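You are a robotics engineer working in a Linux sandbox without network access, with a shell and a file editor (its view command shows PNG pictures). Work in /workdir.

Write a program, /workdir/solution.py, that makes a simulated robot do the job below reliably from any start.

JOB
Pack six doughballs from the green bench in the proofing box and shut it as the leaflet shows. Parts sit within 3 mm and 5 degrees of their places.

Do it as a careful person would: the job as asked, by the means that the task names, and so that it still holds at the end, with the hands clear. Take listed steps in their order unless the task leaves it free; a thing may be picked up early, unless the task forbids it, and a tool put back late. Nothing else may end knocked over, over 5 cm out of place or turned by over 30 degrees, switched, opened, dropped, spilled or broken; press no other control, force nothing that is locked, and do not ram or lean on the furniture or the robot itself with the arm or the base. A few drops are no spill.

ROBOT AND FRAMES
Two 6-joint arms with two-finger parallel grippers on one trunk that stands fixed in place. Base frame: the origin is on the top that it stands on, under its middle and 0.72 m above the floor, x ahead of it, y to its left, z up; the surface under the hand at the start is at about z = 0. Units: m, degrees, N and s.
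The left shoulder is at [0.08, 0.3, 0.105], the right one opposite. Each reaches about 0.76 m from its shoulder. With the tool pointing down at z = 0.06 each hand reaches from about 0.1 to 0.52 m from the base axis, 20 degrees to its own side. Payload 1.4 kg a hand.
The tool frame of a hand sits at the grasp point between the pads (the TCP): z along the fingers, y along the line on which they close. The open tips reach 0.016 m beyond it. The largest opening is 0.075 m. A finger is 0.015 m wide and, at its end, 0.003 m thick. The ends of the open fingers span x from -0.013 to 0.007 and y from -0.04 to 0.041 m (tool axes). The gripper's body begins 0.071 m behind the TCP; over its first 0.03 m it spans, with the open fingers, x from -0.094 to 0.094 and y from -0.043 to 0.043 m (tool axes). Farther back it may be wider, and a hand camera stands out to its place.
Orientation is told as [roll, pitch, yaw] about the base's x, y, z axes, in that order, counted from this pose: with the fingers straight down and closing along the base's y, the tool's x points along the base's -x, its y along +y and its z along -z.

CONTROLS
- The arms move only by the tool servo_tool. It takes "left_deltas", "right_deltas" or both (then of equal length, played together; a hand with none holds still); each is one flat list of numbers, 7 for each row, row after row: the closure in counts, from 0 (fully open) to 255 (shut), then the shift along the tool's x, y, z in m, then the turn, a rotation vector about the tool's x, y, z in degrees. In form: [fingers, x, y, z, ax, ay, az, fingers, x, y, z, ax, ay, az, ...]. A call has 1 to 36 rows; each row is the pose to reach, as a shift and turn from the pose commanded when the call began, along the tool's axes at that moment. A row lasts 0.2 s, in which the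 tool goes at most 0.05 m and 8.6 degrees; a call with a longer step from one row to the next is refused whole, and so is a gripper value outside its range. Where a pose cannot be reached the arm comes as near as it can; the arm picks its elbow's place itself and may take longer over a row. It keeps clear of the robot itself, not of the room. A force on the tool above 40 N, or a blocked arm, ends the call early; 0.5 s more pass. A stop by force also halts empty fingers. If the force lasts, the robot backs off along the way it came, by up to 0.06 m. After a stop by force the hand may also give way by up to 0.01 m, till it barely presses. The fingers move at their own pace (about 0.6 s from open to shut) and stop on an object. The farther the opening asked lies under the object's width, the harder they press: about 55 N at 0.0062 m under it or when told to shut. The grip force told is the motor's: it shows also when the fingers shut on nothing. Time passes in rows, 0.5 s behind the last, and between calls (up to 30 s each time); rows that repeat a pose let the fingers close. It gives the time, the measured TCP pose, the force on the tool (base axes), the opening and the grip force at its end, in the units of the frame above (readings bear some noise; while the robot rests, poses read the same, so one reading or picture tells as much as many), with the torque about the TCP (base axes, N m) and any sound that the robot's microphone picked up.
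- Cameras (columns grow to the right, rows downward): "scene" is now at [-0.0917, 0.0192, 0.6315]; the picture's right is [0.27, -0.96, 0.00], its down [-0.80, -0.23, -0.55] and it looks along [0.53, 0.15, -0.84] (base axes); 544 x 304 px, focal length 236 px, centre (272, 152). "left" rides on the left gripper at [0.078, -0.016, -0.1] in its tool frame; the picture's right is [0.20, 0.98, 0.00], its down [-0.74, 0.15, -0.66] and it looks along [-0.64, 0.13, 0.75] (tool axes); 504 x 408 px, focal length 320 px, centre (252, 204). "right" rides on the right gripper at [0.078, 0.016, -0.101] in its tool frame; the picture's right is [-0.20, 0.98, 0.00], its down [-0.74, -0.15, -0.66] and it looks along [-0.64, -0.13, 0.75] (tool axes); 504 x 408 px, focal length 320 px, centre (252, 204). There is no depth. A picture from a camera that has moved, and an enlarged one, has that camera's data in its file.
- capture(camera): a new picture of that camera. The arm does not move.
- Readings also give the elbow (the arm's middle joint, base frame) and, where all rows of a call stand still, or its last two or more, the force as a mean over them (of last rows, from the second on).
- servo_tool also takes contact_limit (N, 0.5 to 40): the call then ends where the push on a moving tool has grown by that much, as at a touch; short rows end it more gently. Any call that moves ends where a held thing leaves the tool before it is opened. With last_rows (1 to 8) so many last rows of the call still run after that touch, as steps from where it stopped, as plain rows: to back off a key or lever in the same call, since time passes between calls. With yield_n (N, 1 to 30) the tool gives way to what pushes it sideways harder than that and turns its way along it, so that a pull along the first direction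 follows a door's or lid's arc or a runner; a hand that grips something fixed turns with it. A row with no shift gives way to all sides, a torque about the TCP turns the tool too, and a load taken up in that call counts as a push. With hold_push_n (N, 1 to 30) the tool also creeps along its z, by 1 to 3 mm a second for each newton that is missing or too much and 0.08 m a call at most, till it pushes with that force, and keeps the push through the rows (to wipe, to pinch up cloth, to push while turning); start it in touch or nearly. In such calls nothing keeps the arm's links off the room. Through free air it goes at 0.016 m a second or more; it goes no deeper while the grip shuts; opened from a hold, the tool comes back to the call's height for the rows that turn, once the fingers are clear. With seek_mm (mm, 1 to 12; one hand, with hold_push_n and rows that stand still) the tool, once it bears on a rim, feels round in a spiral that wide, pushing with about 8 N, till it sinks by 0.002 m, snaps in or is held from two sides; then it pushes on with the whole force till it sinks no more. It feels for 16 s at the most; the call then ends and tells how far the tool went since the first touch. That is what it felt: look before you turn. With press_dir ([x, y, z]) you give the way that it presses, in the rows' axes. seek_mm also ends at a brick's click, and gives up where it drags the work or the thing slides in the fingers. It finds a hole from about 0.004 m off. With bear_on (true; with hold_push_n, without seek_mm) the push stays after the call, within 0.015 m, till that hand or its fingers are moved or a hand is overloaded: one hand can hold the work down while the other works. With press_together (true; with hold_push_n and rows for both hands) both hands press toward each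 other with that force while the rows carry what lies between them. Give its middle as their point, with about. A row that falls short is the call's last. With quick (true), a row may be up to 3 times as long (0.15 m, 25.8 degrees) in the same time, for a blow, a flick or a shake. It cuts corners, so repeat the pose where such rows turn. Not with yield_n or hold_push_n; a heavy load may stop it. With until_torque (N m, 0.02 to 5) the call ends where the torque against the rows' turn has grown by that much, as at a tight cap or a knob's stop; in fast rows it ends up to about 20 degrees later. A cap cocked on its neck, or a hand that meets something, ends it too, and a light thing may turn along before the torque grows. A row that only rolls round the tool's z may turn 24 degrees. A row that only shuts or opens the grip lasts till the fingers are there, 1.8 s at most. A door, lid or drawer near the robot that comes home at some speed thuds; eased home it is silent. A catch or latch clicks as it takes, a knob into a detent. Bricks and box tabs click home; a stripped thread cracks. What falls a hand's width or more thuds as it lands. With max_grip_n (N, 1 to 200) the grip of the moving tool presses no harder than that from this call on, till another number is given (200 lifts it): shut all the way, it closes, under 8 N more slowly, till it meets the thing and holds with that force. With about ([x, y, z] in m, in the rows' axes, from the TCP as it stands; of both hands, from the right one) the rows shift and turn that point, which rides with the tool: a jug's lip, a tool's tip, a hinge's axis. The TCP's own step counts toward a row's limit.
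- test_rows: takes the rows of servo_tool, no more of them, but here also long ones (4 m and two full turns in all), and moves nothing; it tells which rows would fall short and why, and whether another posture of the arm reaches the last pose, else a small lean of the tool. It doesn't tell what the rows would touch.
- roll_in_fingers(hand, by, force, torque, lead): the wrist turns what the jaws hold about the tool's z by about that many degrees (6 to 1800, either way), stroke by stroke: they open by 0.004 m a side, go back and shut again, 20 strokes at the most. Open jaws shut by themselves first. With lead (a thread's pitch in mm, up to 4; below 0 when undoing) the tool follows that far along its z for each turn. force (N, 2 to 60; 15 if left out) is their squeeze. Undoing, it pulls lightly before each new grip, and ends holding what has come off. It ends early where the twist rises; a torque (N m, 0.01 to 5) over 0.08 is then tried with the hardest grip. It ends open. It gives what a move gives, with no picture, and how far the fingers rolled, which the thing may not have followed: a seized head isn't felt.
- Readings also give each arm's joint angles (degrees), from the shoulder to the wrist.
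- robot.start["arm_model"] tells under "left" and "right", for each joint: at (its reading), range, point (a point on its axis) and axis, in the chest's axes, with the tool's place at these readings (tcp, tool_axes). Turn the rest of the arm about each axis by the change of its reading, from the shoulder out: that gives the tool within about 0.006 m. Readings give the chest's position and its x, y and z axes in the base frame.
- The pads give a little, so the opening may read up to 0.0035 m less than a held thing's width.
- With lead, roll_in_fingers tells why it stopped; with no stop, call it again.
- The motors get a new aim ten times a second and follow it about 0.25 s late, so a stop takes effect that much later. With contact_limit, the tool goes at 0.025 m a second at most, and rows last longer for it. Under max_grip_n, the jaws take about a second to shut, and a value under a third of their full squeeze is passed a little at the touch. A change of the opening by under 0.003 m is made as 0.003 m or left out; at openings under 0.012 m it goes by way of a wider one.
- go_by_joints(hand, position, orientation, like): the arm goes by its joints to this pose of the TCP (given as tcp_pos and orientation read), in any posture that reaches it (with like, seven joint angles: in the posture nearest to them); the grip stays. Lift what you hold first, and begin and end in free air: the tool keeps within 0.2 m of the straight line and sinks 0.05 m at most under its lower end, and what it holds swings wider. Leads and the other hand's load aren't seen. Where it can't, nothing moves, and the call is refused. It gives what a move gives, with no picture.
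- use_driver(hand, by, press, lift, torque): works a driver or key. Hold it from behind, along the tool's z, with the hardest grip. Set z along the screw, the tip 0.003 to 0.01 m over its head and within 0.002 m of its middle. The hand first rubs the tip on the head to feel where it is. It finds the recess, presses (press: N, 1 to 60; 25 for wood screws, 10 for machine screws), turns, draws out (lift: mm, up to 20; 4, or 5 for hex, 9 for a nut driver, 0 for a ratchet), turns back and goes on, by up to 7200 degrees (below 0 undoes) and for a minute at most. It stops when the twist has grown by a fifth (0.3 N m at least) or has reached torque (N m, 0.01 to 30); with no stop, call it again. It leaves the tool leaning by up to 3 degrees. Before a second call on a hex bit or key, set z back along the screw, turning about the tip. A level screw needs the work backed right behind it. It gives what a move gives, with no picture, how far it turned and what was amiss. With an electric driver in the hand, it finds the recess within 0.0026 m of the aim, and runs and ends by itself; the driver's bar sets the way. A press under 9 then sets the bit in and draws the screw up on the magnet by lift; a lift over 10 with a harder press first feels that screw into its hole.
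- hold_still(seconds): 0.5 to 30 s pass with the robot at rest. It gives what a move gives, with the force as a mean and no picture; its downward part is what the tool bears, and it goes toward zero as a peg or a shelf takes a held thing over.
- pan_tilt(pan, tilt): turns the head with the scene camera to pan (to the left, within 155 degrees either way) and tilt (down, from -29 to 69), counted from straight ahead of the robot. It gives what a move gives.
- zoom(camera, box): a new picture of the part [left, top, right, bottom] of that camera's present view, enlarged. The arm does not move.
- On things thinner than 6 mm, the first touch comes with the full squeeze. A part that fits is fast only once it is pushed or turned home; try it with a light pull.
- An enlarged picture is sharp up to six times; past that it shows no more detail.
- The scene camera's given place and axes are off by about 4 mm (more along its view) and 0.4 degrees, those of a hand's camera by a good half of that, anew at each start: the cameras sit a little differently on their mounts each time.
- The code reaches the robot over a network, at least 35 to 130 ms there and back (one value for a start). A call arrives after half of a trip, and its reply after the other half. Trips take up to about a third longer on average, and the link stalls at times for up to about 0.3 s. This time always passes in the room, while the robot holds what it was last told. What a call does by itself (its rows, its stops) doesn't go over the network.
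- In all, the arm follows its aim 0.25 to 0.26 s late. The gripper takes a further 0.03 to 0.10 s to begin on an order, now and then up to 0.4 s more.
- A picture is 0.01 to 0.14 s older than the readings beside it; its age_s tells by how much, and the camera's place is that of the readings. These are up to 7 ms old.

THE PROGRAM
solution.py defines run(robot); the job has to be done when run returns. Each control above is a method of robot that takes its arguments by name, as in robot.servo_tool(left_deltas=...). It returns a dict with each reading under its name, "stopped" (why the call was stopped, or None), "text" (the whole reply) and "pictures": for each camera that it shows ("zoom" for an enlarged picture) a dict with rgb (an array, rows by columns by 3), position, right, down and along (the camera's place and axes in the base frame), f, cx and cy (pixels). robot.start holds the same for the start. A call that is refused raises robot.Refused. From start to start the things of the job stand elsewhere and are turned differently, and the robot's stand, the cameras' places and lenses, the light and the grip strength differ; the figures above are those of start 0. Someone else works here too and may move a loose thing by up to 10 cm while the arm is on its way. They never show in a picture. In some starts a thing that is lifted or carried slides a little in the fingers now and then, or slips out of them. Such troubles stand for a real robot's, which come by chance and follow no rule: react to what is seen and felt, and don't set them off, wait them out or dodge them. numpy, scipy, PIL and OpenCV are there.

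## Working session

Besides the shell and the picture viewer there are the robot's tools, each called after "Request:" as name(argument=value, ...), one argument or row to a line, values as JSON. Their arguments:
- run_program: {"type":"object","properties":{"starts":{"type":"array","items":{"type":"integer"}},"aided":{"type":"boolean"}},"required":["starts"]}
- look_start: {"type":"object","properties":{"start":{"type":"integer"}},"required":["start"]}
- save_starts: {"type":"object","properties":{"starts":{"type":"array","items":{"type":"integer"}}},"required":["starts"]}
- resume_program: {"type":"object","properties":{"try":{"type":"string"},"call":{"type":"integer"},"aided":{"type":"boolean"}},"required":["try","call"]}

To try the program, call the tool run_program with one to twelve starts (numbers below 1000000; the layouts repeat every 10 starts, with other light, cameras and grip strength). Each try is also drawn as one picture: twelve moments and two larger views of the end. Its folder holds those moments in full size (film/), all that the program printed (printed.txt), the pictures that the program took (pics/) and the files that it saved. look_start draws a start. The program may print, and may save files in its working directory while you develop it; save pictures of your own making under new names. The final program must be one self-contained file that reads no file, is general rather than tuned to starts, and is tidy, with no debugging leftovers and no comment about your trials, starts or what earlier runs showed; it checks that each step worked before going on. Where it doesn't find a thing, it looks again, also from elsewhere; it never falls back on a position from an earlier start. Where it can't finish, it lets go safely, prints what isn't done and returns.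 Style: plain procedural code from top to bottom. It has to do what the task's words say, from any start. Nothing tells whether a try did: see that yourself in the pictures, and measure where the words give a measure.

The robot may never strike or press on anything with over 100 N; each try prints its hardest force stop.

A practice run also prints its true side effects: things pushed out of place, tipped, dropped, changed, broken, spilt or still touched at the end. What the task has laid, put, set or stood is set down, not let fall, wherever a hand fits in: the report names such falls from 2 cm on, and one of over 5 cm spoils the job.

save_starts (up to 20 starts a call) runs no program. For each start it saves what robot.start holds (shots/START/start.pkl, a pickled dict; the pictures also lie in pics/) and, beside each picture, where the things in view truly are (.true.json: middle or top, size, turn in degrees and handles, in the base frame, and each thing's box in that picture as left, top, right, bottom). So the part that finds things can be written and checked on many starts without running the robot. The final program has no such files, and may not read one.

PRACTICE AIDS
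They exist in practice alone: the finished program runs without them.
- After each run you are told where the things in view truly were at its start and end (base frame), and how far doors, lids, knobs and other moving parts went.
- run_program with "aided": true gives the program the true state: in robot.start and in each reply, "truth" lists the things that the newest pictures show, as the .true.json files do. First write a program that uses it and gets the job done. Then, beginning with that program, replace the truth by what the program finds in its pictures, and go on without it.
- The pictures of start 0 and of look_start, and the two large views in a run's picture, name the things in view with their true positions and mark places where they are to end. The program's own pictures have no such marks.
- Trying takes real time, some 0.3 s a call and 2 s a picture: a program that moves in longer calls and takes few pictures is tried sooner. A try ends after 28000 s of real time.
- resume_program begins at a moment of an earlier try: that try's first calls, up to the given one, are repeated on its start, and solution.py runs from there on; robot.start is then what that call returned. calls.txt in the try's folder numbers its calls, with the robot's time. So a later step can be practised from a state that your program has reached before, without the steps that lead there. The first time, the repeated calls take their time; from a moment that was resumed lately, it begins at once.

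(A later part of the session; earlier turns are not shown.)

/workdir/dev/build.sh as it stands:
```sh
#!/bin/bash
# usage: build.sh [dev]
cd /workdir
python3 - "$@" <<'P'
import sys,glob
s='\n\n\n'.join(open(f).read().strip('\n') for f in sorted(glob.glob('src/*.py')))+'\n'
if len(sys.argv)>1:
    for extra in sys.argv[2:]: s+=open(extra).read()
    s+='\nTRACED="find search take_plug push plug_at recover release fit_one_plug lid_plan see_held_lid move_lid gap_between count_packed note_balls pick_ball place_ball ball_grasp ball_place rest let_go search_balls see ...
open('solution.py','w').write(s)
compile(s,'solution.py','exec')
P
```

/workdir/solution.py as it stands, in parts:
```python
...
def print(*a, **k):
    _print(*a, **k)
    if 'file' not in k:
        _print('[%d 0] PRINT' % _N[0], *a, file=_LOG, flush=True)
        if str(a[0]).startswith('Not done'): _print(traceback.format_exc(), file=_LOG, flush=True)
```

```bash
cd /workdir && cat src/b_zhold.py src/c_dough.py src/d_lid.py
```

```text
# ---------------------------------------------------------------- holding and letting go

def outlook(hand, bearing, radius=0.21):
    """A pose near the shoulder from which the hand's camera looks over the bench."""
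    spot = S[hand]["points"][0] + radius * level((0, 0, 0), bearing)[:3, 0]
    return hand_pose((*spot[:2], CRUISE), bearing)


def take_hold(hand, thing, hold, width):
    """Grip the lid or the box where it is this wide, with a last look from just above."""
    S[hand]["opening"] = min(OPEN, width + 0.037)
    for attempt in range(5):
        hover = within_reach(hand, raised(pose_of(thing) @ hold, 0.045 if attempt else 0.07))
        if hover is None:
            raise Trouble("the %s is out of the %s hand's reach" % (thing, hand))
        travel(hand, hover, hover[2, 3] if attempt else max(CRUISE, hover[2, 3]))
        find(thing)
        seen = measure_thing(look(hand), thing, search=0.008 if attempt else 0.02)
        if attempt and seen and distance(hover, raised(pose_of(thing) @ hold, 0.045)) < 0.012:
            break
    else:
        raise Trouble("the %s's place stays in doubt" % thing)
    settle(hand, raised(pose_of(thing) @ hold, 0.025), 0.0015)
    settle(hand, pose_of(thing) @ hold, 0.0012)
    if abs(grip(hand, 0) - width) > 0.005:
        raise Trouble("the fingers missed the %s" % thing)


def note_held(hand, thing, cruise, direct=False):
    """Note how a thing sits in the hand, and the way to take it back if need be."""
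    S["in hand"] = inverse(tool_of(hand)) @ thing
    S["holder"], S["way back"] = hand, (tool_of(hand), cruise, direct)


def held(hand):
    return tool_of(hand) @ S["in hand"]


def release(hand, rise):
    """Open the fingers a little and lift them clear. The grip's limit stays as it is."""
    S[hand]["opening"] = min(OPEN, S[hand]["width"] + 0.018)
    servo(hand, [np.eye(4)] * 3)
    S.pop("in hand", None)
    go(hand, within_reach(hand, raised(tool_of(hand), rise)), speed=0.1)


def lower_till_touch(hand, depth):
    tool, count = tool_of(hand), int(depth / 0.005) + 1
    servo(hand, [inverse(tool) @ raised(tool, -depth * (i + 1) / count) for i in range(count)],
          contact_limit=10)


def let_go(hand):
    """Set down what the hand holds where it was taken, and lift the hand."""
    try:
        if "in hand" in S and S[hand]["width"] > SHUT:
            source, cruise, direct = S["way back"]
            if distance(tool_of(hand), source) > 0.01:
                travel(hand, raised(source, 0.025), cruise, 0.1, direct)
                lower_till_touch(hand, 0.025)
    except Trouble:
        lower_till_touch(hand, min(0.17, max(0.005, tool_of(hand)[2, 3] - 0.03)))
    try:
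        release(hand, max(0.005, min(0.04, CRUISE - tool_of(hand)[2, 3])))
    except Trouble as trouble:
        print("the hand stays where it is, as", trouble)


def recover(hand, trouble):
    """Get ready for a new try after a mishap, trusting the arm's readings a little less."""
    print("trying again, as", trouble)
    S["doubt"][SLOT[hand + " arm"], SLOT[hand + " arm"]] += 0.05 * ARM_DOUBT
    let_go(hand)



# ---------------------------------------------------------------- sliding the box

def slide_box(goal, top):
    """Slide the box to this pose by its near tab. Top is what shows from above: box or lid."""
    tab = pose_of("box") @ hand_pose((-0.141, 0, RIM + 0.004), 0, 15)
    take_hold("left", top, inverse(pose_of(top)) @ tab, 2 * TAB_Y)
    start, asked, flat = tool_of("left"), np.zeros(6), np.array([1, 1, 0, 0, 0, 1])
    for _ in range(3):
        step = flat * step_between(tool_of("left"), goal @ inverse(pose_of("box")) @ start)
        go("left", nudged(tool_of("left"), step), speed=0.03)
        asked += step
    strain = asked - flat * step_between(start, tool_of("left"))
    go("left", nudged(tool_of("left"), -strain), speed=0.03)
    for thing in {"box", top}:
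        suppose_slid(thing, tool_of("left") @ inverse(start))
    release("left", 0.04)
    travel("left", outlook("left", 45))


def restore_box():
    """Slide the open box back if someone has moved it, perhaps out of reach or in the way."""
    if distance(pose_of("box"), S["box's place"]) > 0.03 and S["slides"] < 3:
        S["slides"] += 1
        slide_box(S["box's place"], "box")
        find("box")
# ---------------------------------------------------------------- the doughballs

def note_balls(shot):
    """Bring the list of loose doughballs up to date with a picture; gives those that it shows."""
    seen = find_balls(shot)
    S["loose"] = distinct(seen + S["loose"])
    return seen


def packed_balls():
    return [pose_of("box") @ ball for ball in S["packed"]]


def forget_ball(ball):
    S["loose"] = [other for other in S["loose"] if distance(other, ball) > 0.048]
    S["packed"] = [other for other in S["packed"] if distance(pose_of("box") @ other, ball) > 0.03]


def search_balls():
    """Swing the left hand across the bench till its camera or the head's shows a loose doughball."""
    for bearing in (75, 20, -15, -50, 110):
        travel("left", outlook("left", bearing))
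        for ball in find_balls(look("scene")):
            note_balls(look("scene", ball[None, :3, 3], 0.08))
        note_balls(look("left"))
        if S["loose"]:
            break


def count_packed():
    """Look into the box with the head's camera. Against its blue, their colour is proof of balls."""
    find("box")
    shot, box = S["last scene"], pose_of("box")
    places = ball_spots(shot, free_view(shot, box_hulls(shot)), True)
    balls = distinct(find_balls(shot, True) + [level(place, yaw_of(box)) for place in places])
    S["packed"] = [inverse(box) @ ball for ball in balls]
    return len(balls)


def strays():
    """The balls in the box that take the room of two, as they may after a fall."""
    return [pose_of("box") @ ball for ball in S["packed"]
            if np.linalg.norm(PLACES - ball[:2, 3], axis=1).min() > 0.035 or abs(ball[1, 0]) > 0.8]


def resting(ball):
    """The ball's pose with the height that it has on the bench or in the box."""
    return level((*ball[:2, 3], BALL_Z + FLOOR * in_box(ball)), yaw_of(ball))


def ball_grasp(ball):
    """A grasp across the ball's waist that keeps the hand off all else."""
    others = [other for other in S["loose"] + packed_balls() if distance(other, ball) > 0.045]
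    solids = box_solids() + robot_solids() + ball_solids(others, BALL)
    points, options = gripper_points("left", OPEN), []
    ahead = (yaw_of(ball) - bearing_of("left", ball) + 90) % 180 - 90 + bearing_of("left", ball)
    for turn in (0, -10, 10, -20, 20, 180, 170, 190, 160, 200):
        for lean in (0, 10, -10, 20, 30, 40):
            for roll in (0, -12, 12, -24, 24):
                pose = hand_pose(resting(ball)[:3, 3] + (0, 0, 0.001 + abs(roll) / 5000),
                                 ahead + turn, lean, roll)
                room = clearance(carry(pose, points), solids)
                if room > 0.001:
                    options.append((abs(np.sin(np.radians(turn))) * 6 + (turn > 90) + abs(lean) / 15
                                    + abs(roll) / 6 + 300 * max(0, 0.01 - room), pose))
    grasp = cheapest(options)
    if grasp is None:
        forget_ball(ball)
        raise Trouble("a doughball lies where the hand can't take it")
    return grasp


def grip_dough():
    """Shut the fingers gently, then ask for the width that they have come to rest at.

    They move in steps and may pass the opening asked. Going back to it would drop the ball.
    """
    grip("left", DOUGH_OPENING, DOUGH_FORCE)
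    for _ in range(5):
        before = S["left"]["width"]
        S["left"]["opening"] = min(S["left"]["opening"], before + 0.0004)
        stopped = servo("left", [np.eye(4)] * 6)["stopped"]
        if not stopped and abs(S["left"]["width"] - before) < 0.001 and \
                S["left"]["width"] < DOUGH_OPENING + 0.001:
            break


def pick_ball(ball):
    """Take up a doughball, with a last look from just above it."""
    packed, grasp = in_box(ball), ball_grasp(ball)
    for _ in range(4):
        hover, expected = raised(grasp, 0.064), ball
        near = distance(tool_of("left"), hover) < 0.04
        travel("left", hover, hover[2, 3] if near else CRUISE)
        forget_ball(expected)
        seen = find_balls(look("left"), True) if packed else note_balls(look("left"))
        ball = min(seen, key=lambda other: distance(other, expected), default=None)
        if ball is None or packed and distance(ball, expected) > 0.025:
            raise Trouble("a doughball is not where it was")
        grasp = ball_grasp(ball)
        if np.linalg.norm(step_between(hover, raised(grasp, 0.064)) * (1, 1, 1, 0, 0, 0.04)) < 0.016:
            break
    else:
        raise Trouble("a doughball's place stays in doubt")
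    forget_ball(ball)
    settle("left", raised(grasp, 0.05), 0.0015)
    settle("left", grasp, 0.002)
    grip_dough()
    note_held("left", resting(ball), CRUISE)


def see_ball_in_hand(shot):
    """Tells whether the left hand still holds its doughball, and notes how it sits."""
    patch = project(shot, carry(held("left"), 0.4 * ball_points()))
    if sample(np.float32(colours(shot)["dough"]), patch[None]).mean() < 0.35:
        return False
    result = fit(shot, ball_shape(SQUEEZED), held("left"), spread([0.006, 0.004, 0.01], 12),
                 free_view(shot), 0.015, 4)
    if result["share"] > 0.6:
        S["in hand"] = inverse(tool_of("left")) @ result["pose"]
    return result["share"] > 0.6 or S["reply"]["left_gripper_force"] > 0.6


def ball_place():
    """A free place on the box's floor, as the pose of the hand that holds the ball there."""
    box, solids = pose_of("box"), box_solids() + ball_solids(packed_balls(), SQUEEZED)
    points = np.vstack([gripper_points("left", DOUGH_OPENING + 0.017),
                        carry(S["in hand"], ball_points())])
    near = np.mgrid[-3:4, -3:4].reshape(2, -1).T * 0.007
    anywhere = np.mgrid[-16:1, 0:23].reshape(2, -1).T * 0.01
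    ways = [(place, near, 0, least) for least in (0.003, -0.002) for place in PLACES]
    ways += [((0.08, -0.11), anywhere, yaw, least) for least in (0, -0.005) for yaw in (0, -90)]
    for place, shifts, yaw, least in ways:
        options = []
        for shift in shifts:
            middle = carry(box, (*(place + shift), FLOOR + BALL_Z + 0.005))
            for lean in (0, 10, 20) if clearance(middle[None], solids) > 0.022 else ():
                pose = hand_pose(middle, yaw_of(box) + yaw, lean)
                pose = shifted(pose, middle - carry(pose, S["in hand"][:3, 3]))
                room = clearance(carry(pose, points), solids)
                if room > least:
                    options.append((40 * np.linalg.norm(shift) + lean / 100
                                    + 400 * max(0, 0.007 - room), pose))
        pose = cheapest(options)
        if pose is not None:
            return pose
    raise Trouble("the hand finds no room in the box")


def place_ball():
    """Set the doughball down in the box, with a last look from just above it."""
    place = ball_place()
    for _ in range(4):
        hover = raised(place, CRUISE - place[2, 3])
        travel("left", hover)
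        shot = look("left")
        if not see_ball_in_hand(shot):
            del S["in hand"]
            raise Trouble("a doughball slipped from the fingers")
        hidden = [carry(held("left"), 1.1 * ball_points())]
        find("box", hidden)
        measure_thing(shot, "box", hidden, count=40)
        place = ball_place()
        if np.linalg.norm(step_between(hover, place) * (1, 1, 0, 0, 0, 0.04)) < 0.02:
            break
    else:
        raise Trouble("the box's place stays in doubt")
    go("left", within_reach("left", raised(place, 0.085)), raised(place, 0.008), speed=0.12)
    settle("left", place, 0.002, 0.04)
    release("left", CRUISE - place[2, 3])


def pack_dough():
    """Go on until the box shows six balls. One that lies in the way there is taken up again."""
    tidyings = 0
    for _ in range(BALLS + 12):
        try:
            S["left"]["opening"] = OPEN
            travel("left", outlook("left", 45))
            packed = count_packed()
            restore_box()
            note_balls(look("left"))
            if packed >= BALLS and not S["loose"]:
                return
            if not S["loose"]:
                search_balls()
            if not S["loose"]:
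                break
            if strays() and tidyings < 3:
                tidyings += 1
                pick_ball(strays()[0])
            else:
                pick_ball(min(S["loose"], key=lambda ball: distance(ball, pose_of("box"))))
            place_ball()
        except Trouble as trouble:
            recover("left", trouble)
    travel("left", outlook("left", 45))
    if count_packed() < BALLS:
        raise Trouble("only %d doughballs show in the box" % len(S["packed"]))
# ---------------------------------------------------------------- the lid

SEAT = frame((0, 0, RIM + LID_THICK + 0.0007))  # the shut lid, in the frame of the box
LID_CRUISE = 0.135


def lid_goal(hand, hold):
    """Where in the box's frame this hand is to put the lid, holding it like this, or None.

    Only the left hand can set it square. The right one lays it askew on the rim for the left,
    as near the middle as it can reach.
    """
    askew = [level((-0.55 * shift, -0.85 * shift, SEAT[2, 3] + LIP), 35)
             for shift in np.arange(0.02, 0.115, 0.01)]
    for goal in [SEAT] if hand == "left" else askew:
        if solve(hand, shifted(pose_of("box") @ goal @ hold, (0.005, 0.005, 0.032))) is not None:
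            return goal
    return None


def lid_plan():
    """The hand that is to take the lid next, and its hold on the handle in the lid's frame."""
    for hand, along, leans in (("left", 0, (10, 20, 30)), ("right", -0.018, (38, 30, 20))):
        for lean in leans:
            hold = hand_pose((along, 0, 0.0205), 0, lean)
            grasp = pose_of("lid") @ hold
            if all(solve(hand, raised(grasp, rise)) is not None for rise in (0, 0.045)) and \
                    lid_goal(hand, hold) is not None:
                return hand, hold
    raise Trouble("neither hand can bring the lid to the box")


def see_held_lid(hand):
    """Measure how the lid hangs in the hand."""
    suppose("lid", held(hand), spread(0.005, 3))
    if S[hand]["width"] < SHUT:
        raise Trouble("the lid slipped from the fingers")
    if not measure_thing(look("scene", outline_of("lid")), "lid", search=0.012):
        suppose("lid", held(hand), spread(0.012, 10))
        if not measure_thing(S["last scene"], "lid", search=0.03):
            raise Trouble("the lid does not show where the hand holds it")
    S["in hand"] = inverse(tool_of(hand)) @ pose_of("lid")


def steer_lid(hand, goal, tolerance):
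    """Bring the held lid to this pose in the box's frame, by what the head's camera sees."""
    for _ in range(5):
        settle(hand, pose_of("box") @ goal @ inverse(S["in hand"]), tolerance / 2, 0.1, 1)
        see_held_lid(hand)
        miss = step_between(pose_of("lid"), pose_of("box") @ goal) * (1, 1, 0.3, 0.05, 0.05, 0.15)
        if np.linalg.norm(miss) < tolerance:
            break


def move_lid(hand, hold):
    take_hold(hand, "lid", hold, 2 * HANDLE[1])
    note_held(hand, pose_of("lid"), LID_CRUISE + 0.02, direct=True)
    height = LID_CRUISE - 0.01 * (hand == "left")
    go(hand, raised(tool_of(hand), max(0.015, height - pose_of("lid")[2, 3])), speed=0.1)
    see_held_lid(hand)
    find("box", lid_hulls())
    goal = lid_goal(hand, inverse(S["in hand"]))
    if goal is None:
        raise Trouble("the box is out of the %s hand's reach" % hand)
    go(hand, pose_of("box") @ raised(goal, height - goal[2, 3]) @ inverse(S["in hand"]), speed=0.1)
    see_held_lid(hand)
    find("box", lid_hulls())
    if hand == "left":
        steer_lid(hand, raised(goal, LIP + 0.005), 0.002)
    else:
        steer_lid(hand, raised(goal, 0.012), 0.008)
    settle(hand, pose_of("box") @ raised(goal, -0.001) @ inverse(S["in hand"]), 0.0015, 0.03, 2)
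    see_held_lid(hand)
    release(hand, 0.04)


def find_lid_and_box():
    """Find both. Where the lid lies on the box, the box is taken to have moved along with it."""
    before = pose_of("lid")
    if S["doubt"][SLOT["lid"], SLOT["lid"]].any():
        S["doubt"][SLOT["lid"], SLOT["lid"]] += spread(0.003, 1.5)
    find("lid")
    try:
        find("box", lid_hulls())
    except Trouble:
        suppose_slid("box", pose_of("lid") @ inverse(before))
        if not measure_thing(look("scene", outline_of("box")), "box", lid_hulls(), 0.015):
            raise


def fit_lid():
    hand = "left"
    for _ in range(8):
        try:
            travel(hand, outlook(hand, 45 if hand == "left" else -15), 0.175)
            find_lid_and_box()
            if gap_between(pose_of("lid"), pose_of("box") @ SEAT) < 0.6 * LIP:
                return
            if pose_of("lid")[2, 3] < 0.02:
                restore_box()
            hand, hold = lid_plan()
            move_lid(hand, hold)
        except Trouble as trouble:
            recover(hand, trouble)
    raise Trouble("the lid is not shut")
```

```bash
cd /workdir && cat src/e_plugs.py src/z_run.py; ls; ls dev
```

```text
# ---------------------------------------------------------------- the pegs and the bung

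PLUG_CRUISE = 0.175
PLUG_ROOM = 0.02  # how much wider than a plug's head the fingers open


def plug_hulls(kind, pose):
    return [carry(pose, body) for body in plug_bodies(kind)]


def plug_solids(plugs):
    return [block(pose, (-PLUGS[kind][0], -PLUGS[kind][0], 0), (PLUGS[kind][0],) * 2 + PLUGS[kind][1:2])
            for kind, pose in plugs]


def lid_solids(lid):
    return [block(lid, (-HALF_X, -HALF_Y, -RIM), (HALF_X, HALF_Y, 0)),
            block(lid, (-TAB_X, -TAB_Y, -0.02), (TAB_X, TAB_Y, 0)), block(lid, -HANDLE, HANDLE)]


def fit_plug(shot, kind, guess, doubt, search, hidden=(), with_shank=False):
    """The pose of the peg or bung that is about here, or None."""
    pixel = distance(camera_pose(shot), guess) / shot["f"]
    result = fit(shot, plug_edges(kind, with_shank), guess, doubt, free_view(shot, hidden), search,
                 max(1, 0.0003 / pixel))
    return result["pose"] if result["share"] > 0.55 and result["count"] > 20 else None


def plug_spots(shot, kind):
    """Poses in which pegs or the bung may stand in their block, by colour alone."""
    radius, height = PLUGS[kind][:2]
    places = spots(shot, kind, BLOCK_TOP + 0.6 * height, radius, free_view(shot, lid_hulls()))
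    poses = [frame((*place[:2], BLOCK_TOP)) for place in places]
    return [pose for pose in poses if clearance(pose[None, :3, 3], lid_solids(pose_of("lid"))) > 0.01
            and np.linalg.norm(pose[:2, 3] - S["left"]["points"][0, :2]) < 0.5]


def find_plugs(camera):
    """The pegs and the bung that this camera sees standing in their block."""
    whole, plugs = look(camera), []
    for kind in PLUGS:
        for guess in plug_spots(whole, kind)[:4]:
            shot = look(camera, guess[None, :3, 3], 0.03)
            pose = fit_plug(shot, kind, guess, spread([0.005, 0.005, 0.001], 0.5), 0.006)
            if pose is not None and all(distance(pose, other) > 0.015 for _, other in plugs):
                plugs.append((kind, pose))
    return plugs


def search_plugs(kind):
    """Look for a plug of this kind from the head, then from the hand. Gives all that show."""
    for camera, bearing in (("scene", None), ("left", -50), ("left", -5), ("scene", 100)):
        if bearing is not None:
            travel("left", raised(outlook("left", bearing, 0.16), 0.03), PLUG_CRUISE)
        plugs = find_plugs(camera)
        if any(seen == kind for seen, _ in plugs):
            return plugs
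    raise Trouble("no %s is to be seen" % kind)


def plug_hold(lean):
    """The hand's pose in the frame of a plug that it holds by the head."""
    return hand_pose((0, 0, 0.0115), 0, lean) @ frame((0.002, 0, -0.009))


def best_yaw(place, hold, points, solids, rise, yaws):
    """The cost and yaw of the best way to have the hold at this place, or None."""
    options = []
    for yaw in yaws:
        room = clearance(carry(level(place, yaw) @ hold, points), solids)
        if room > 0.002:
            options.append((abs(yaw - yaws.mean()) / 90 + 200 * max(0, 0.012 - room), yaw))
    for cost, yaw in sorted(options):
        pose = level(place, yaw) @ hold
        outward = (pose[:3, 3] - S["left"]["points"][0]) * (1, 1, 0)
        outward *= 0.008 / np.linalg.norm(outward)
        if solve("left", shifted(pose, outward + (0, 0, rise))) is not None and \
                can_reach("left", pose, PLUG_CRUISE) and can_come_down("left", pose):
            return cost, yaw
    return None


def seat_solids(lid):
    """What stands up from the shut lid, and the lid itself a little lower than it is."""
    return [block(lid, (-TAB_X, -HALF_Y, -RIM), (TAB_X, HALF_Y, -0.01)), block(lid, -HANDLE, HANDLE),
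            *plug_solids((kind, lid @ frame(seat)) for kind, seat in S["fitted"])]


def plug_plan(kind, seat, plugs, lid):
    """Which plug to take, with what hold, and the hand's yaws at block and seat; or None."""
    points = gripper_points("left", 2 * PLUGS[kind][0] + PLUG_ROOM)
    place, plans = carry(lid, seat), []
    for lean in (15, 20, 10, 25, 30, 0, 35, 40):
        if plans and min(plan[0] for plan in plans) < abs(lean - 15) / 20 + 0.2:
            break
        hold = plug_hold(lean)
        put = best_yaw(place, hold, points, seat_solids(lid), 0.035,
                       bearing_of("left", frame(place)) + np.arange(-60, 61, 10))
        for plug in plugs if put else ():
            others = plug_solids(other for other in plugs if other is not plug)
            take = plug[0] == kind and best_yaw(
                plug[1][:3, 3], hold, points, lid_solids(lid) + robot_solids() + others, 0.045,
                bearing_of("left", plug[1]) + np.arange(-120, 121, 10))
            if take:
                cost = take[0] + put[0] + abs(lean - 15) / 20
                plans.append((cost, plug[1], hold, take[1], put[1]))
    return min(plans, key=lambda plan: plan[0])[1:] if plans else None


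def make_room(kind, seat, plugs):
    """Slide the shut box to where the hand gets at plug and seat; if it can be, where it stood."""
    lid, heads = pose_of("lid"), np.array([pose[:3, 3] for _, pose in plugs])
    back = step_between(pose_of("box"), S["box's place"])[:2]
    for shift in (back, (0.035, 0), (-0.035, 0), (0.035, -0.04), (0.06, 0), (-0.07, 0)):
        slid = shifted(lid, (*shift, 0))
        room = min(0.04, clearance(heads, lid_solids(lid)))
        if np.hypot(*shift) > 0.02 and clearance(heads, lid_solids(slid)) >= room and \
                plug_plan(kind, seat, plugs, slid):
            slide_box(shifted(pose_of("box"), (*shift, 0)), "lid")
            return
    raise Trouble("the left hand can't bring a %s to its hole" % kind)


def take_plug(kind, plug, hold, yaw):
    """Grip a standing plug by its head, with a last look from just above it."""
    S["left"]["opening"] = 2 * PLUGS[kind][0] + PLUG_ROOM
    travel("left", raised(level(plug[:3, 3], yaw) @ hold, 0.045), PLUG_CRUISE)
    for rise, doubt in ((0.028, 0.008), (0, 0.002)):
        shot = look("left", raised(plug, 0.009)[None, :3, 3], 0.02 + 2 * doubt)
        plug = fit_plug(shot, kind, plug, spread([doubt, doubt, 0.002], 0.7), 1.5 * doubt)
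        if plug is None:
            raise Trouble("a %s is not where it was" % kind)
        plug = level(plug[:3, 3], yaw)
        settle("left", raised(plug @ hold, rise), 0.0012)
    if abs(grip("left", 0) - 2 * PLUGS[kind][0]) > 0.005:
        raise Trouble("the fingers missed the %s" % kind)
    note_held("left", plug, PLUG_CRUISE)


def see_held_plug(kind, shot):
    """Measure how the plug sits in the hand."""
    if S["left"]["width"] < SHUT:
        raise Trouble("a %s slipped from the fingers" % kind)
    for shift, turn in ((0.002, 3), (0.005, 15)):
        plug = fit_plug(shot, kind, held("left"), spread(shift, turn), 2 * shift, with_shank=True)
        if plug is not None:
            S["in hand"] = inverse(tool_of("left")) @ plug
            return
    raise Trouble("the %s does not show between the fingers" % kind)


def over_seat(seat, yaw, height):
    """The hand's pose that has the held plug upright at this height over its seat."""
    return level(carry(pose_of("lid"), seat + (0, 0, height)), yaw) @ inverse(S["in hand"])


def off_seat(seat, plug):
    return carry(inverse(pose_of("lid")), plug[:3, 3]) - seat


def aim_plug(kind, seat, yaw):
    """Bring the plug's tip just over its hole, looking at both with the hand's camera."""
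    length = PLUGS[kind][3]
    for height in (0.02, 0.008, 0.004, 0.004, 0.004):
        settle("left", over_seat(seat, yaw, length + height), 0.001 + height / 10, 0.1, 2)
        shot = look("left", [carry(held("left"), (0, 0, 0.018)), carry(pose_of("lid"), seat)], 0.035)
        see_held_plug(kind, shot)
        if not measure_thing(shot, "lid", plug_hulls(kind, held("left")), 0.005, count=25):
            find("lid", plug_hulls(kind, held("left")))
        miss = off_seat(seat, held("left"))
        if miss[2] < length + 0.01 and np.hypot(*miss[:2]) < 0.001 and tilt_of(held("left")) < 2.5:
            break


def push(force, **options):
    """Press the held plug straight down; tells whether it was heard to snap in."""
    reply = servo("left", [np.eye(4)] * 12, hold_push_n=force,
                  press_dir=[float(x) for x in -tool_of("left")[2, :3]], **options)
    return any(sound in str(reply.get("heard")) for sound in ("snap", "click"))


def press_plug(kind, seat, yaw, in_hole):
    """Feel the held plug into its hole and press it home; tells whether it snapped in."""
    for _ in range(3):
        if not in_hole:
            aim_plug(kind, seat, yaw)
            if push(25, seek_mm=4):
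                return True
        if off_seat(seat, held("left"))[2] < 0.5 * PLUGS[kind][3]:
            return push(30)
        go("left", raised(tool_of("left"), 0.015), speed=0.05)
        in_hole = False
    raise Trouble("the %s does not go into its hole" % kind)


def plug_at(kind, seat):
    """The plug that the head's camera sees standing in this seat, or None."""
    guess = pose_of("lid") @ frame(seat)
    shot = look("scene", guess[None, :3, 3], 0.04)
    return fit_plug(shot, kind, guess, spread([0.0005, 0.0005, 0.005], 1), 0.006)


def fit_one_plug(kind, seat):
    """Go on until this seat holds its plug, flush and pressed home."""
    presses, snapped = 0, False
    for _ in range(7):
        try:
            travel("left", outlook("left", 45), PLUG_CRUISE)
            find("lid")
            standing = plug_at(kind, seat)
            if standing is not None and off_seat(seat, standing)[2] < 0.0025 and \
                    (snapped or presses > 1):
                S["fitted"].append((kind, seat))
                return
            plugs = search_plugs(kind) if standing is None else [(kind, standing)]
            plan = plug_plan(kind, seat, plugs, pose_of("lid"))
            if plan is None:
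                make_room(kind, seat, plugs)
                continue
            plug, hold, take_yaw, put_yaw = plan
            take_plug(kind, plug, hold, take_yaw if standing is None else put_yaw)
            if standing is None:
                go("left", raised(tool_of("left"), 0.03), speed=0.05)
                travel("left", over_seat(seat, put_yaw, PLUGS[kind][3] + 0.035), PLUG_CRUISE)
                find("lid", plug_hulls(kind, held("left")))
            snapped = press_plug(kind, seat, put_yaw, standing is not None)
            presses += 1
            release("left", 0.035)
        except Trouble as trouble:
            recover("left", trouble)
    raise Trouble("a %s is not home" % kind)


def fit_pegs():
    for side in (1, -1):
        fit_one_plug("peg", np.array([side * HOLE_X, 0, 0]))


def fit_bung():
    fit_one_plug("bung", VENT)
# ---------------------------------------------------------------- the job

def set_up(robot):
    """Load the arms' models and learn how the hand cameras sit."""
    S.clear()
    S.update(robot=robot, loose=[], packed=[], fitted=[], slides=0)
    for hand in HANDS:
        load_arm(robot.start, hand)
    start_filter()
    take_readings(robot.pan_tilt(pan=PAN, tilt=TILT))
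    for hand in HANDS:
        measure_fingers(look(hand))


def survey_box():
    """Find the box and tie the left arm's readings to it. The arm makes way if it hides the box."""
    for bearing in (45, 90, 0):
        try:
            find("box")
            S.setdefault("box's place", drawn_in("left", pose_of("box"), 0.38))
            measure_thing(look("left"), "box", search=0.02)
            travel("left", hand_pose(carry(pose_of("box"), (-0.08, 0, CRUISE + 0.005)), 0, 10))
            find("box")
            if measure_thing(look("left"), "box", search=0.015):
                return
        except Trouble as trouble:
            print("trying again, as", trouble)
        travel("left", outlook("left", bearing))
    raise Trouble("the box's place stays in doubt")


def run(robot):
    set_up(robot)
    steps = [("finding the box", survey_box), ("packing the doughballs", pack_dough),
             ("shutting the lid", fit_lid), ("fitting the pegs", fit_pegs),
             ("fitting the bung", fit_bung)]
    for i, (_, step) in enumerate(steps):
        try:
            step()
        except Exception as trouble:
            if "in hand" in S:
                let_go(S["holder"])
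            print("Not done: %s (%s)." % (", ".join(name for name, _ in steps[i:]), trouble))
            return
    print("Done: six doughballs are in the box; lid, pegs and bung are home.")
dev
pics
runs
shots
solution.py
src
start0
V.pkl
base.py
build.sh
dbg.py
fit.py
kin.py
lg.sh
mont.py
off.py
st.py
t1.py
t10.py
t11.py
t12.py
t13.py
t14.py
t15.py
t16.py
t17.py
t2.py
t20.py
t21.py
t22.py
t23.py
t24.py
t25.py
t26.py
t3.py
t30.py
t31.py
t32.py
t33.py
t34.py
t35.py
t36.py
t37.py
t38.py
t39.py
t4.py
t40.py
t41.py
t42.py
t5.py
t6.py
t7.py
t8.py
t9.py
vis.py
x1.py
x2.py
x3.py
x4.py
x5.py
x6.py
```

```bash
cd /workdir && cp -r src /tmp/src_backup_$(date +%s) && dev/build.sh && awk 'length>100{print FILENAME": "FNR": "length}' src/*.py; python3 - <<'P'
import re,ast
s=open('/workdir/solution.py').read()
t=ast.parse(s)
names=[]
for n in t.body:
    if isinstance(n,ast.FunctionDef): names.append(n.name)
    if isinstance(n,ast.Assign):
        for tg in n.targets:
            for x in ast.walk(tg):
                if isinstance(x,ast.Name): names.append(x.id)
for n in names:
    c=len(re.findall(r'\b'+n+r'\b',s))
    if c<2: print(n,c)
P
python3 -m pyflakes solution.py 2>&1 | head; ls runs | tail -5
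```

```text
src/a_core.py: 42: 103
src/b_see.py: 264: 101
src/b_see.py: 266: 103
src/b_see.py: 267: 102
src/b_see.py: 271: 103
src/b_see.py: 322: 102
src/b_see.py: 512: 101
src/b_see.py: 533: 101
src/c_dough.py: 20: 101
src/c_dough.py: 31: 101
src/c_dough.py: 101: 101
src/e_plugs.py: 12: 104
src/e_plugs.py: 34: 101
src/e_plugs.py: 85: 101
src/e_plugs.py: 166: 101
python3.13: No module named pyflakes
042_start1003
042_start1004
042_start1005
042_start1007
042_start1009
```

View /workdir/start0/pics/000_scene.png

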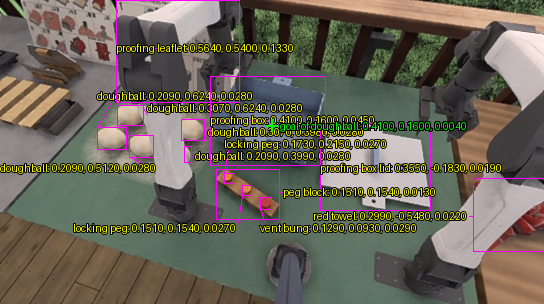

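```bash
cd /workdir && ls -la pics | head -60; ls runs | head -30; cat dev/x1.py dev/x3.py | head -60
```

```text
total 3892
drwxr-xr-x 2 agent agent    4096 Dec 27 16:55 .
drwxr-xr-x 8 agent agent    4096 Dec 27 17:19 ..
-rw-r--r-- 1 agent agent  537484 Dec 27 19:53 a.png
-rw-r--r-- 1 agent agent 3433932 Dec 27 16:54 all.png
002_start1
003_start0
004_start0
005_start0
005_start1
005_start7
006_start1
007_start2
008_start0
009_start1
010_start1
011_start1
012_start1
013_start0
014_start0
015_start0
016_start11
016_start12
016_start13
016_start14
017_start15
017_start16
017_start17
017_start18
017_start19
017_start20
018_start17
019_start17
020_start17
021_start17

def truth_ball(p):
    look('scene'); T=[t for t in S['last truth'] if t['name']=='doughball']
    look('left'); T+=[t for t in S['last truth'] if t['name']=='doughball']
    t=min(T,key=lambda t:np.linalg.norm(np.array(t['centre'][:2])-p[:2]))
    return t
def run(robot):
    set_up(robot)
    b=pose_of('box')
    for pos,yaw,lean in (((0.33,0.16,0.15),0,10),((0.40,0.1,0.15),-10,20),((0.36,0.25,0.15),20,10)):
        travel('left',hand_pose(pos,yaw,lean)); measure_thing(look('left'),'box'); find_box()
    for (x,y),(op,F) in zip([(x,y) for x in (.307,.209) for y in (.398,.511,.624)],((.057,4.5),(.054,4.5),(.051,4.5),(0,2),(0,3),(.048,6))):
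        ball=level((x,y,BALL_Z),90)
        for i in range(2):
            travel('left',raised(ball_grasp(ball),0.062),0.09)
            ball=min(find_balls(look('left')),key=lambda b:distance(b,ball))
        t=truth_ball(ball[:3,3]); print('---',op,F,show(ball),t['centre'],t['top_z'],file=open('x.txt','a'))
        g=ball_grasp(ball); settle('left',raised(g,.05),.0015); settle('left',g,.002)
        W=[(grip('left',op,F),S['reply']['left_gripper_force'])]
        go('left',raised(g,.018),speed=.1); W.append((S['left']['width'],S['reply']['left_gripper_force']))
        for i in range(3):
            go('left',shifted(g,(0.02,0,.018)),shifted(g,(-0.02,0,.018)),raised(g,.018),speed=.15); 
            W.append((S['left']['width'],S['reply']['left_gripper_force'],truth_ball(ball[:3,3])['centre'][2],S['reply']['clock']))
        settle('left',raised(g,.002),.002); grip('left',OPEN,F); go('left',raised(g,.062)); look('left')
        print(W,truth_ball(ball[:3,3]),file=open('x.txt','a'))

def restore(robot, run, n):
    import glob
    shots = pickle.load(open(glob.glob('/workdir/runs/%s*/shots.pkl' % run)[0], 'rb'))
    S.clear(); S.update([s for s in shots if s['n'] <= n][-1]['S']); S.update(robot=robot, loose=[], packed=[], fitted=[])
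    take_readings(robot.start)

def run(robot):
    restore(robot, '017_start17', 53)
    S['left']['opening'] = 0.051
    def tell():
        r = robot.capture(camera='left')
        t = tool_of('left')
        b = [x for x in r.get('truth', []) if x['name'] == 'doughball']
        b = min(b, key=lambda x: np.linalg.norm(np.array(x.get('middle', x.get('centre'))) - t[:3, 3])) if b else None
        print(S['reply']['clock'], S['left']['width'], S['reply']['left_gripper_force'], t[:3, 3], b and b.get('middle', b.get('centre')), S['reply']['stopped'], S['reply'].get('heard'))
    servo('left', [frame((0, 0, -0.008 * min(i + 1, 2) - 0.0002 * i)) for i in range(28)]); tell()
```

```bash
cd /workdir && ls runs/002_start1 runs/002_start1/pics runs/003_start0/pics runs/004_start0/pics | head -80; cat shots/3/pics/000_scene.true.json | head -c 2500
```

```text
runs/002_start1:
pics

runs/002_start1/pics:
000_left.json
000_left.png
000_right.json
000_right.png
000_scene.json
000_scene.png

runs/003_start0/pics:
000_left.json
000_left.png
000_right.json
000_right.png
000_scene.json
000_scene.png
003_left.json
003_left.png
004_zoom.json
004_zoom.png
006_left.json
006_left.png
011_zoom.json
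011_zoom.png

runs/004_start0/pics:
000_left.json
000_left.png
000_right.json
000_right.png
000_scene.json
000_scene.png
001_zoom.json
001_zoom.png
002_zoom.json
002_zoom.png
003_zoom.json
003_zoom.png
004_zoom.json
004_zoom.png
006_left.json
006_left.png
007_zoom.json
007_zoom.png
009_left.json
009_left.png
010_zoom.json
010_zoom.png
013_left.json
013_left.png
014_zoom.json
014_zoom.png
016_left.json
016_left.png
020_left.json
020_left.png
021_zoom.json
021_zoom.png
024_left.json
024_left.png
025_zoom.json
025_zoom.png
027_right.json
027_right.png
028_zoom.json
028_zoom.png
031_right.json
031_right.png
032_scene.json
032_scene.png
033_zoom.json
033_zoom.png
034_zoom.json
034_zoom.png
{"time_s": 0.0, "things": [{"name": "doughball", "centre": [0.209, 0.512, 0.028], "corners": [[0.187, 0.48, 0.028], [0.231, 0.48, 0.029], [0.217, 0.551, 0.021], [0.188, 0.54, 0.03]], "top_z": 0.058, "box": [120, 156, 147, 178]}, {"name": "proofing box", "top": [0.404, 0.157, 0.004], "size": [0.294, 0.224], "yaw": -91.0}, {"name": "doughball", "centre": [0.209, 0.399, 0.028], "corners": [[0.199, 0.36, 0.02], [0.24, 0.388, 0.027], [0.219, 0.438, 0.02], [0.179, 0.408, 0.028]], "top_z": 0.057, "box": [178, 166, 183, 178]}, {"name": "doughball", "centre": [0.209, 0.624, 0.028], "corners": [[0.22, 0.585, 0.021], [0.228, 0.654, 0.03], [0.185, 0.654, 0.027], [0.189, 0.591, 0.027]], "top_z": 0.057, "box": [87, 150, 117, 172]}, {"name": "doughball", "centre": [0.307, 0.624, 0.028], "corners": [[0.301, 0.584, 0.021], [0.337, 0.608, 0.019], [0.313, 0.664, 0.02], [0.277, 0.639, 0.021]], "top_z": 0.058, "box": [107, 127, 134, 147]}, {"name": "doughball", "centre": [0.307, 0.398, 0.028], "corners": [[0.313, 0.358, 0.021], [0.338, 0.405, 0.029], [0.301, 0.438, 0.02], [0.276, 0.39, 0.028]], "top_z": 0.058,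 "box": [175, 137, 195, 158]}, {"name": "proofing box", "centre": [0.404, 0.157, 0.045], "size": [0.3, 0.298, 0.09], "yaw": -91.0, "tilt": 0, "foot_top_z": [0.0, 0.09], "box": [202, 92, 311, 177]}, {"name": "proofing box lid", "centre": [0.375, -0.169, 0.019], "size": [0.3, 0.298, 0.038], "yaw": -91.0, "tilt": 0, "foot_top_z": [0.0, 0.038], "box": [306, 126, 411, 207]}, {"name": "vent bung", "centre": [0.146, 0.035, 0.029], "size": [0.028, 0.028, 0.023], "yaw": 170.0, "tilt": 0, "foot_top_z": [0.017, 0.04], "box": [277, 209, 288, 221]}, {"name": "locking peg", "centre": [0.169, 0.163, 0.027], "size": [0.023, 0.023, 0.035], "yaw": 170.0, "tilt": 0, "foot_top_z": [0.009, 0.044], "box": [234, 193, 243, 203]}, {"name": "locking peg", "centre": [0.158, 0.099, 0.027], "size": [0.023, 0.023, 0.035], "yaw": 170.0, "tilt": 0, "foot_top_z": [0.009, 0.044], "box": [256, 201, 264, 211]}, {"name": "proofing leaflet", "centre": [0.56, 0.536, 0.133], "size": [0.42, 0.193, 0.265], "yaw": -89.0, "tilt": 0, "foot_top_z": [0.0, 0.265], "box": [101, 18, 228, 120]}, {"name": "red towel", "centre": [0.299, -0.548, 0.022], "corners": [[0.342, -0.659, 0.014], [0.4, -0.512, 0.008], [0.185, -0.447, 0.006], [0.256, -0.653, 0.026]], "top_z": 0.06, "own_corners": [[0.256, -0.653, 0.026], [0.387, -0.613, 0.003], [0.309, -0.586, 0.06], [0.2, -0.44, 0.003]], "lies_open": 0.19, "box": [458, 174, 544, 249
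```

```bash
cd /workdir && python3 - <<'P'
import cv2,glob,numpy as np
fs=sorted(glob.glob('runs/003_start0/pics/*zoom.png'))+sorted(glob.glob('runs/003_start0/pics/00[36]_left.png'))
ims=[cv2.resize(cv2.imread(f),(756,612)) for f in fs]
cv2.imwrite('pics/a.png',np.vstack([np.hstack(ims[:2]),np.hstack(ims[2:4])]))
print(fs)
P
```

```text
['runs/003_start0/pics/004_zoom.png', 'runs/003_start0/pics/011_zoom.png', 'runs/003_start0/pics/003_left.png', 'runs/003_start0/pics/006_left.png']
```

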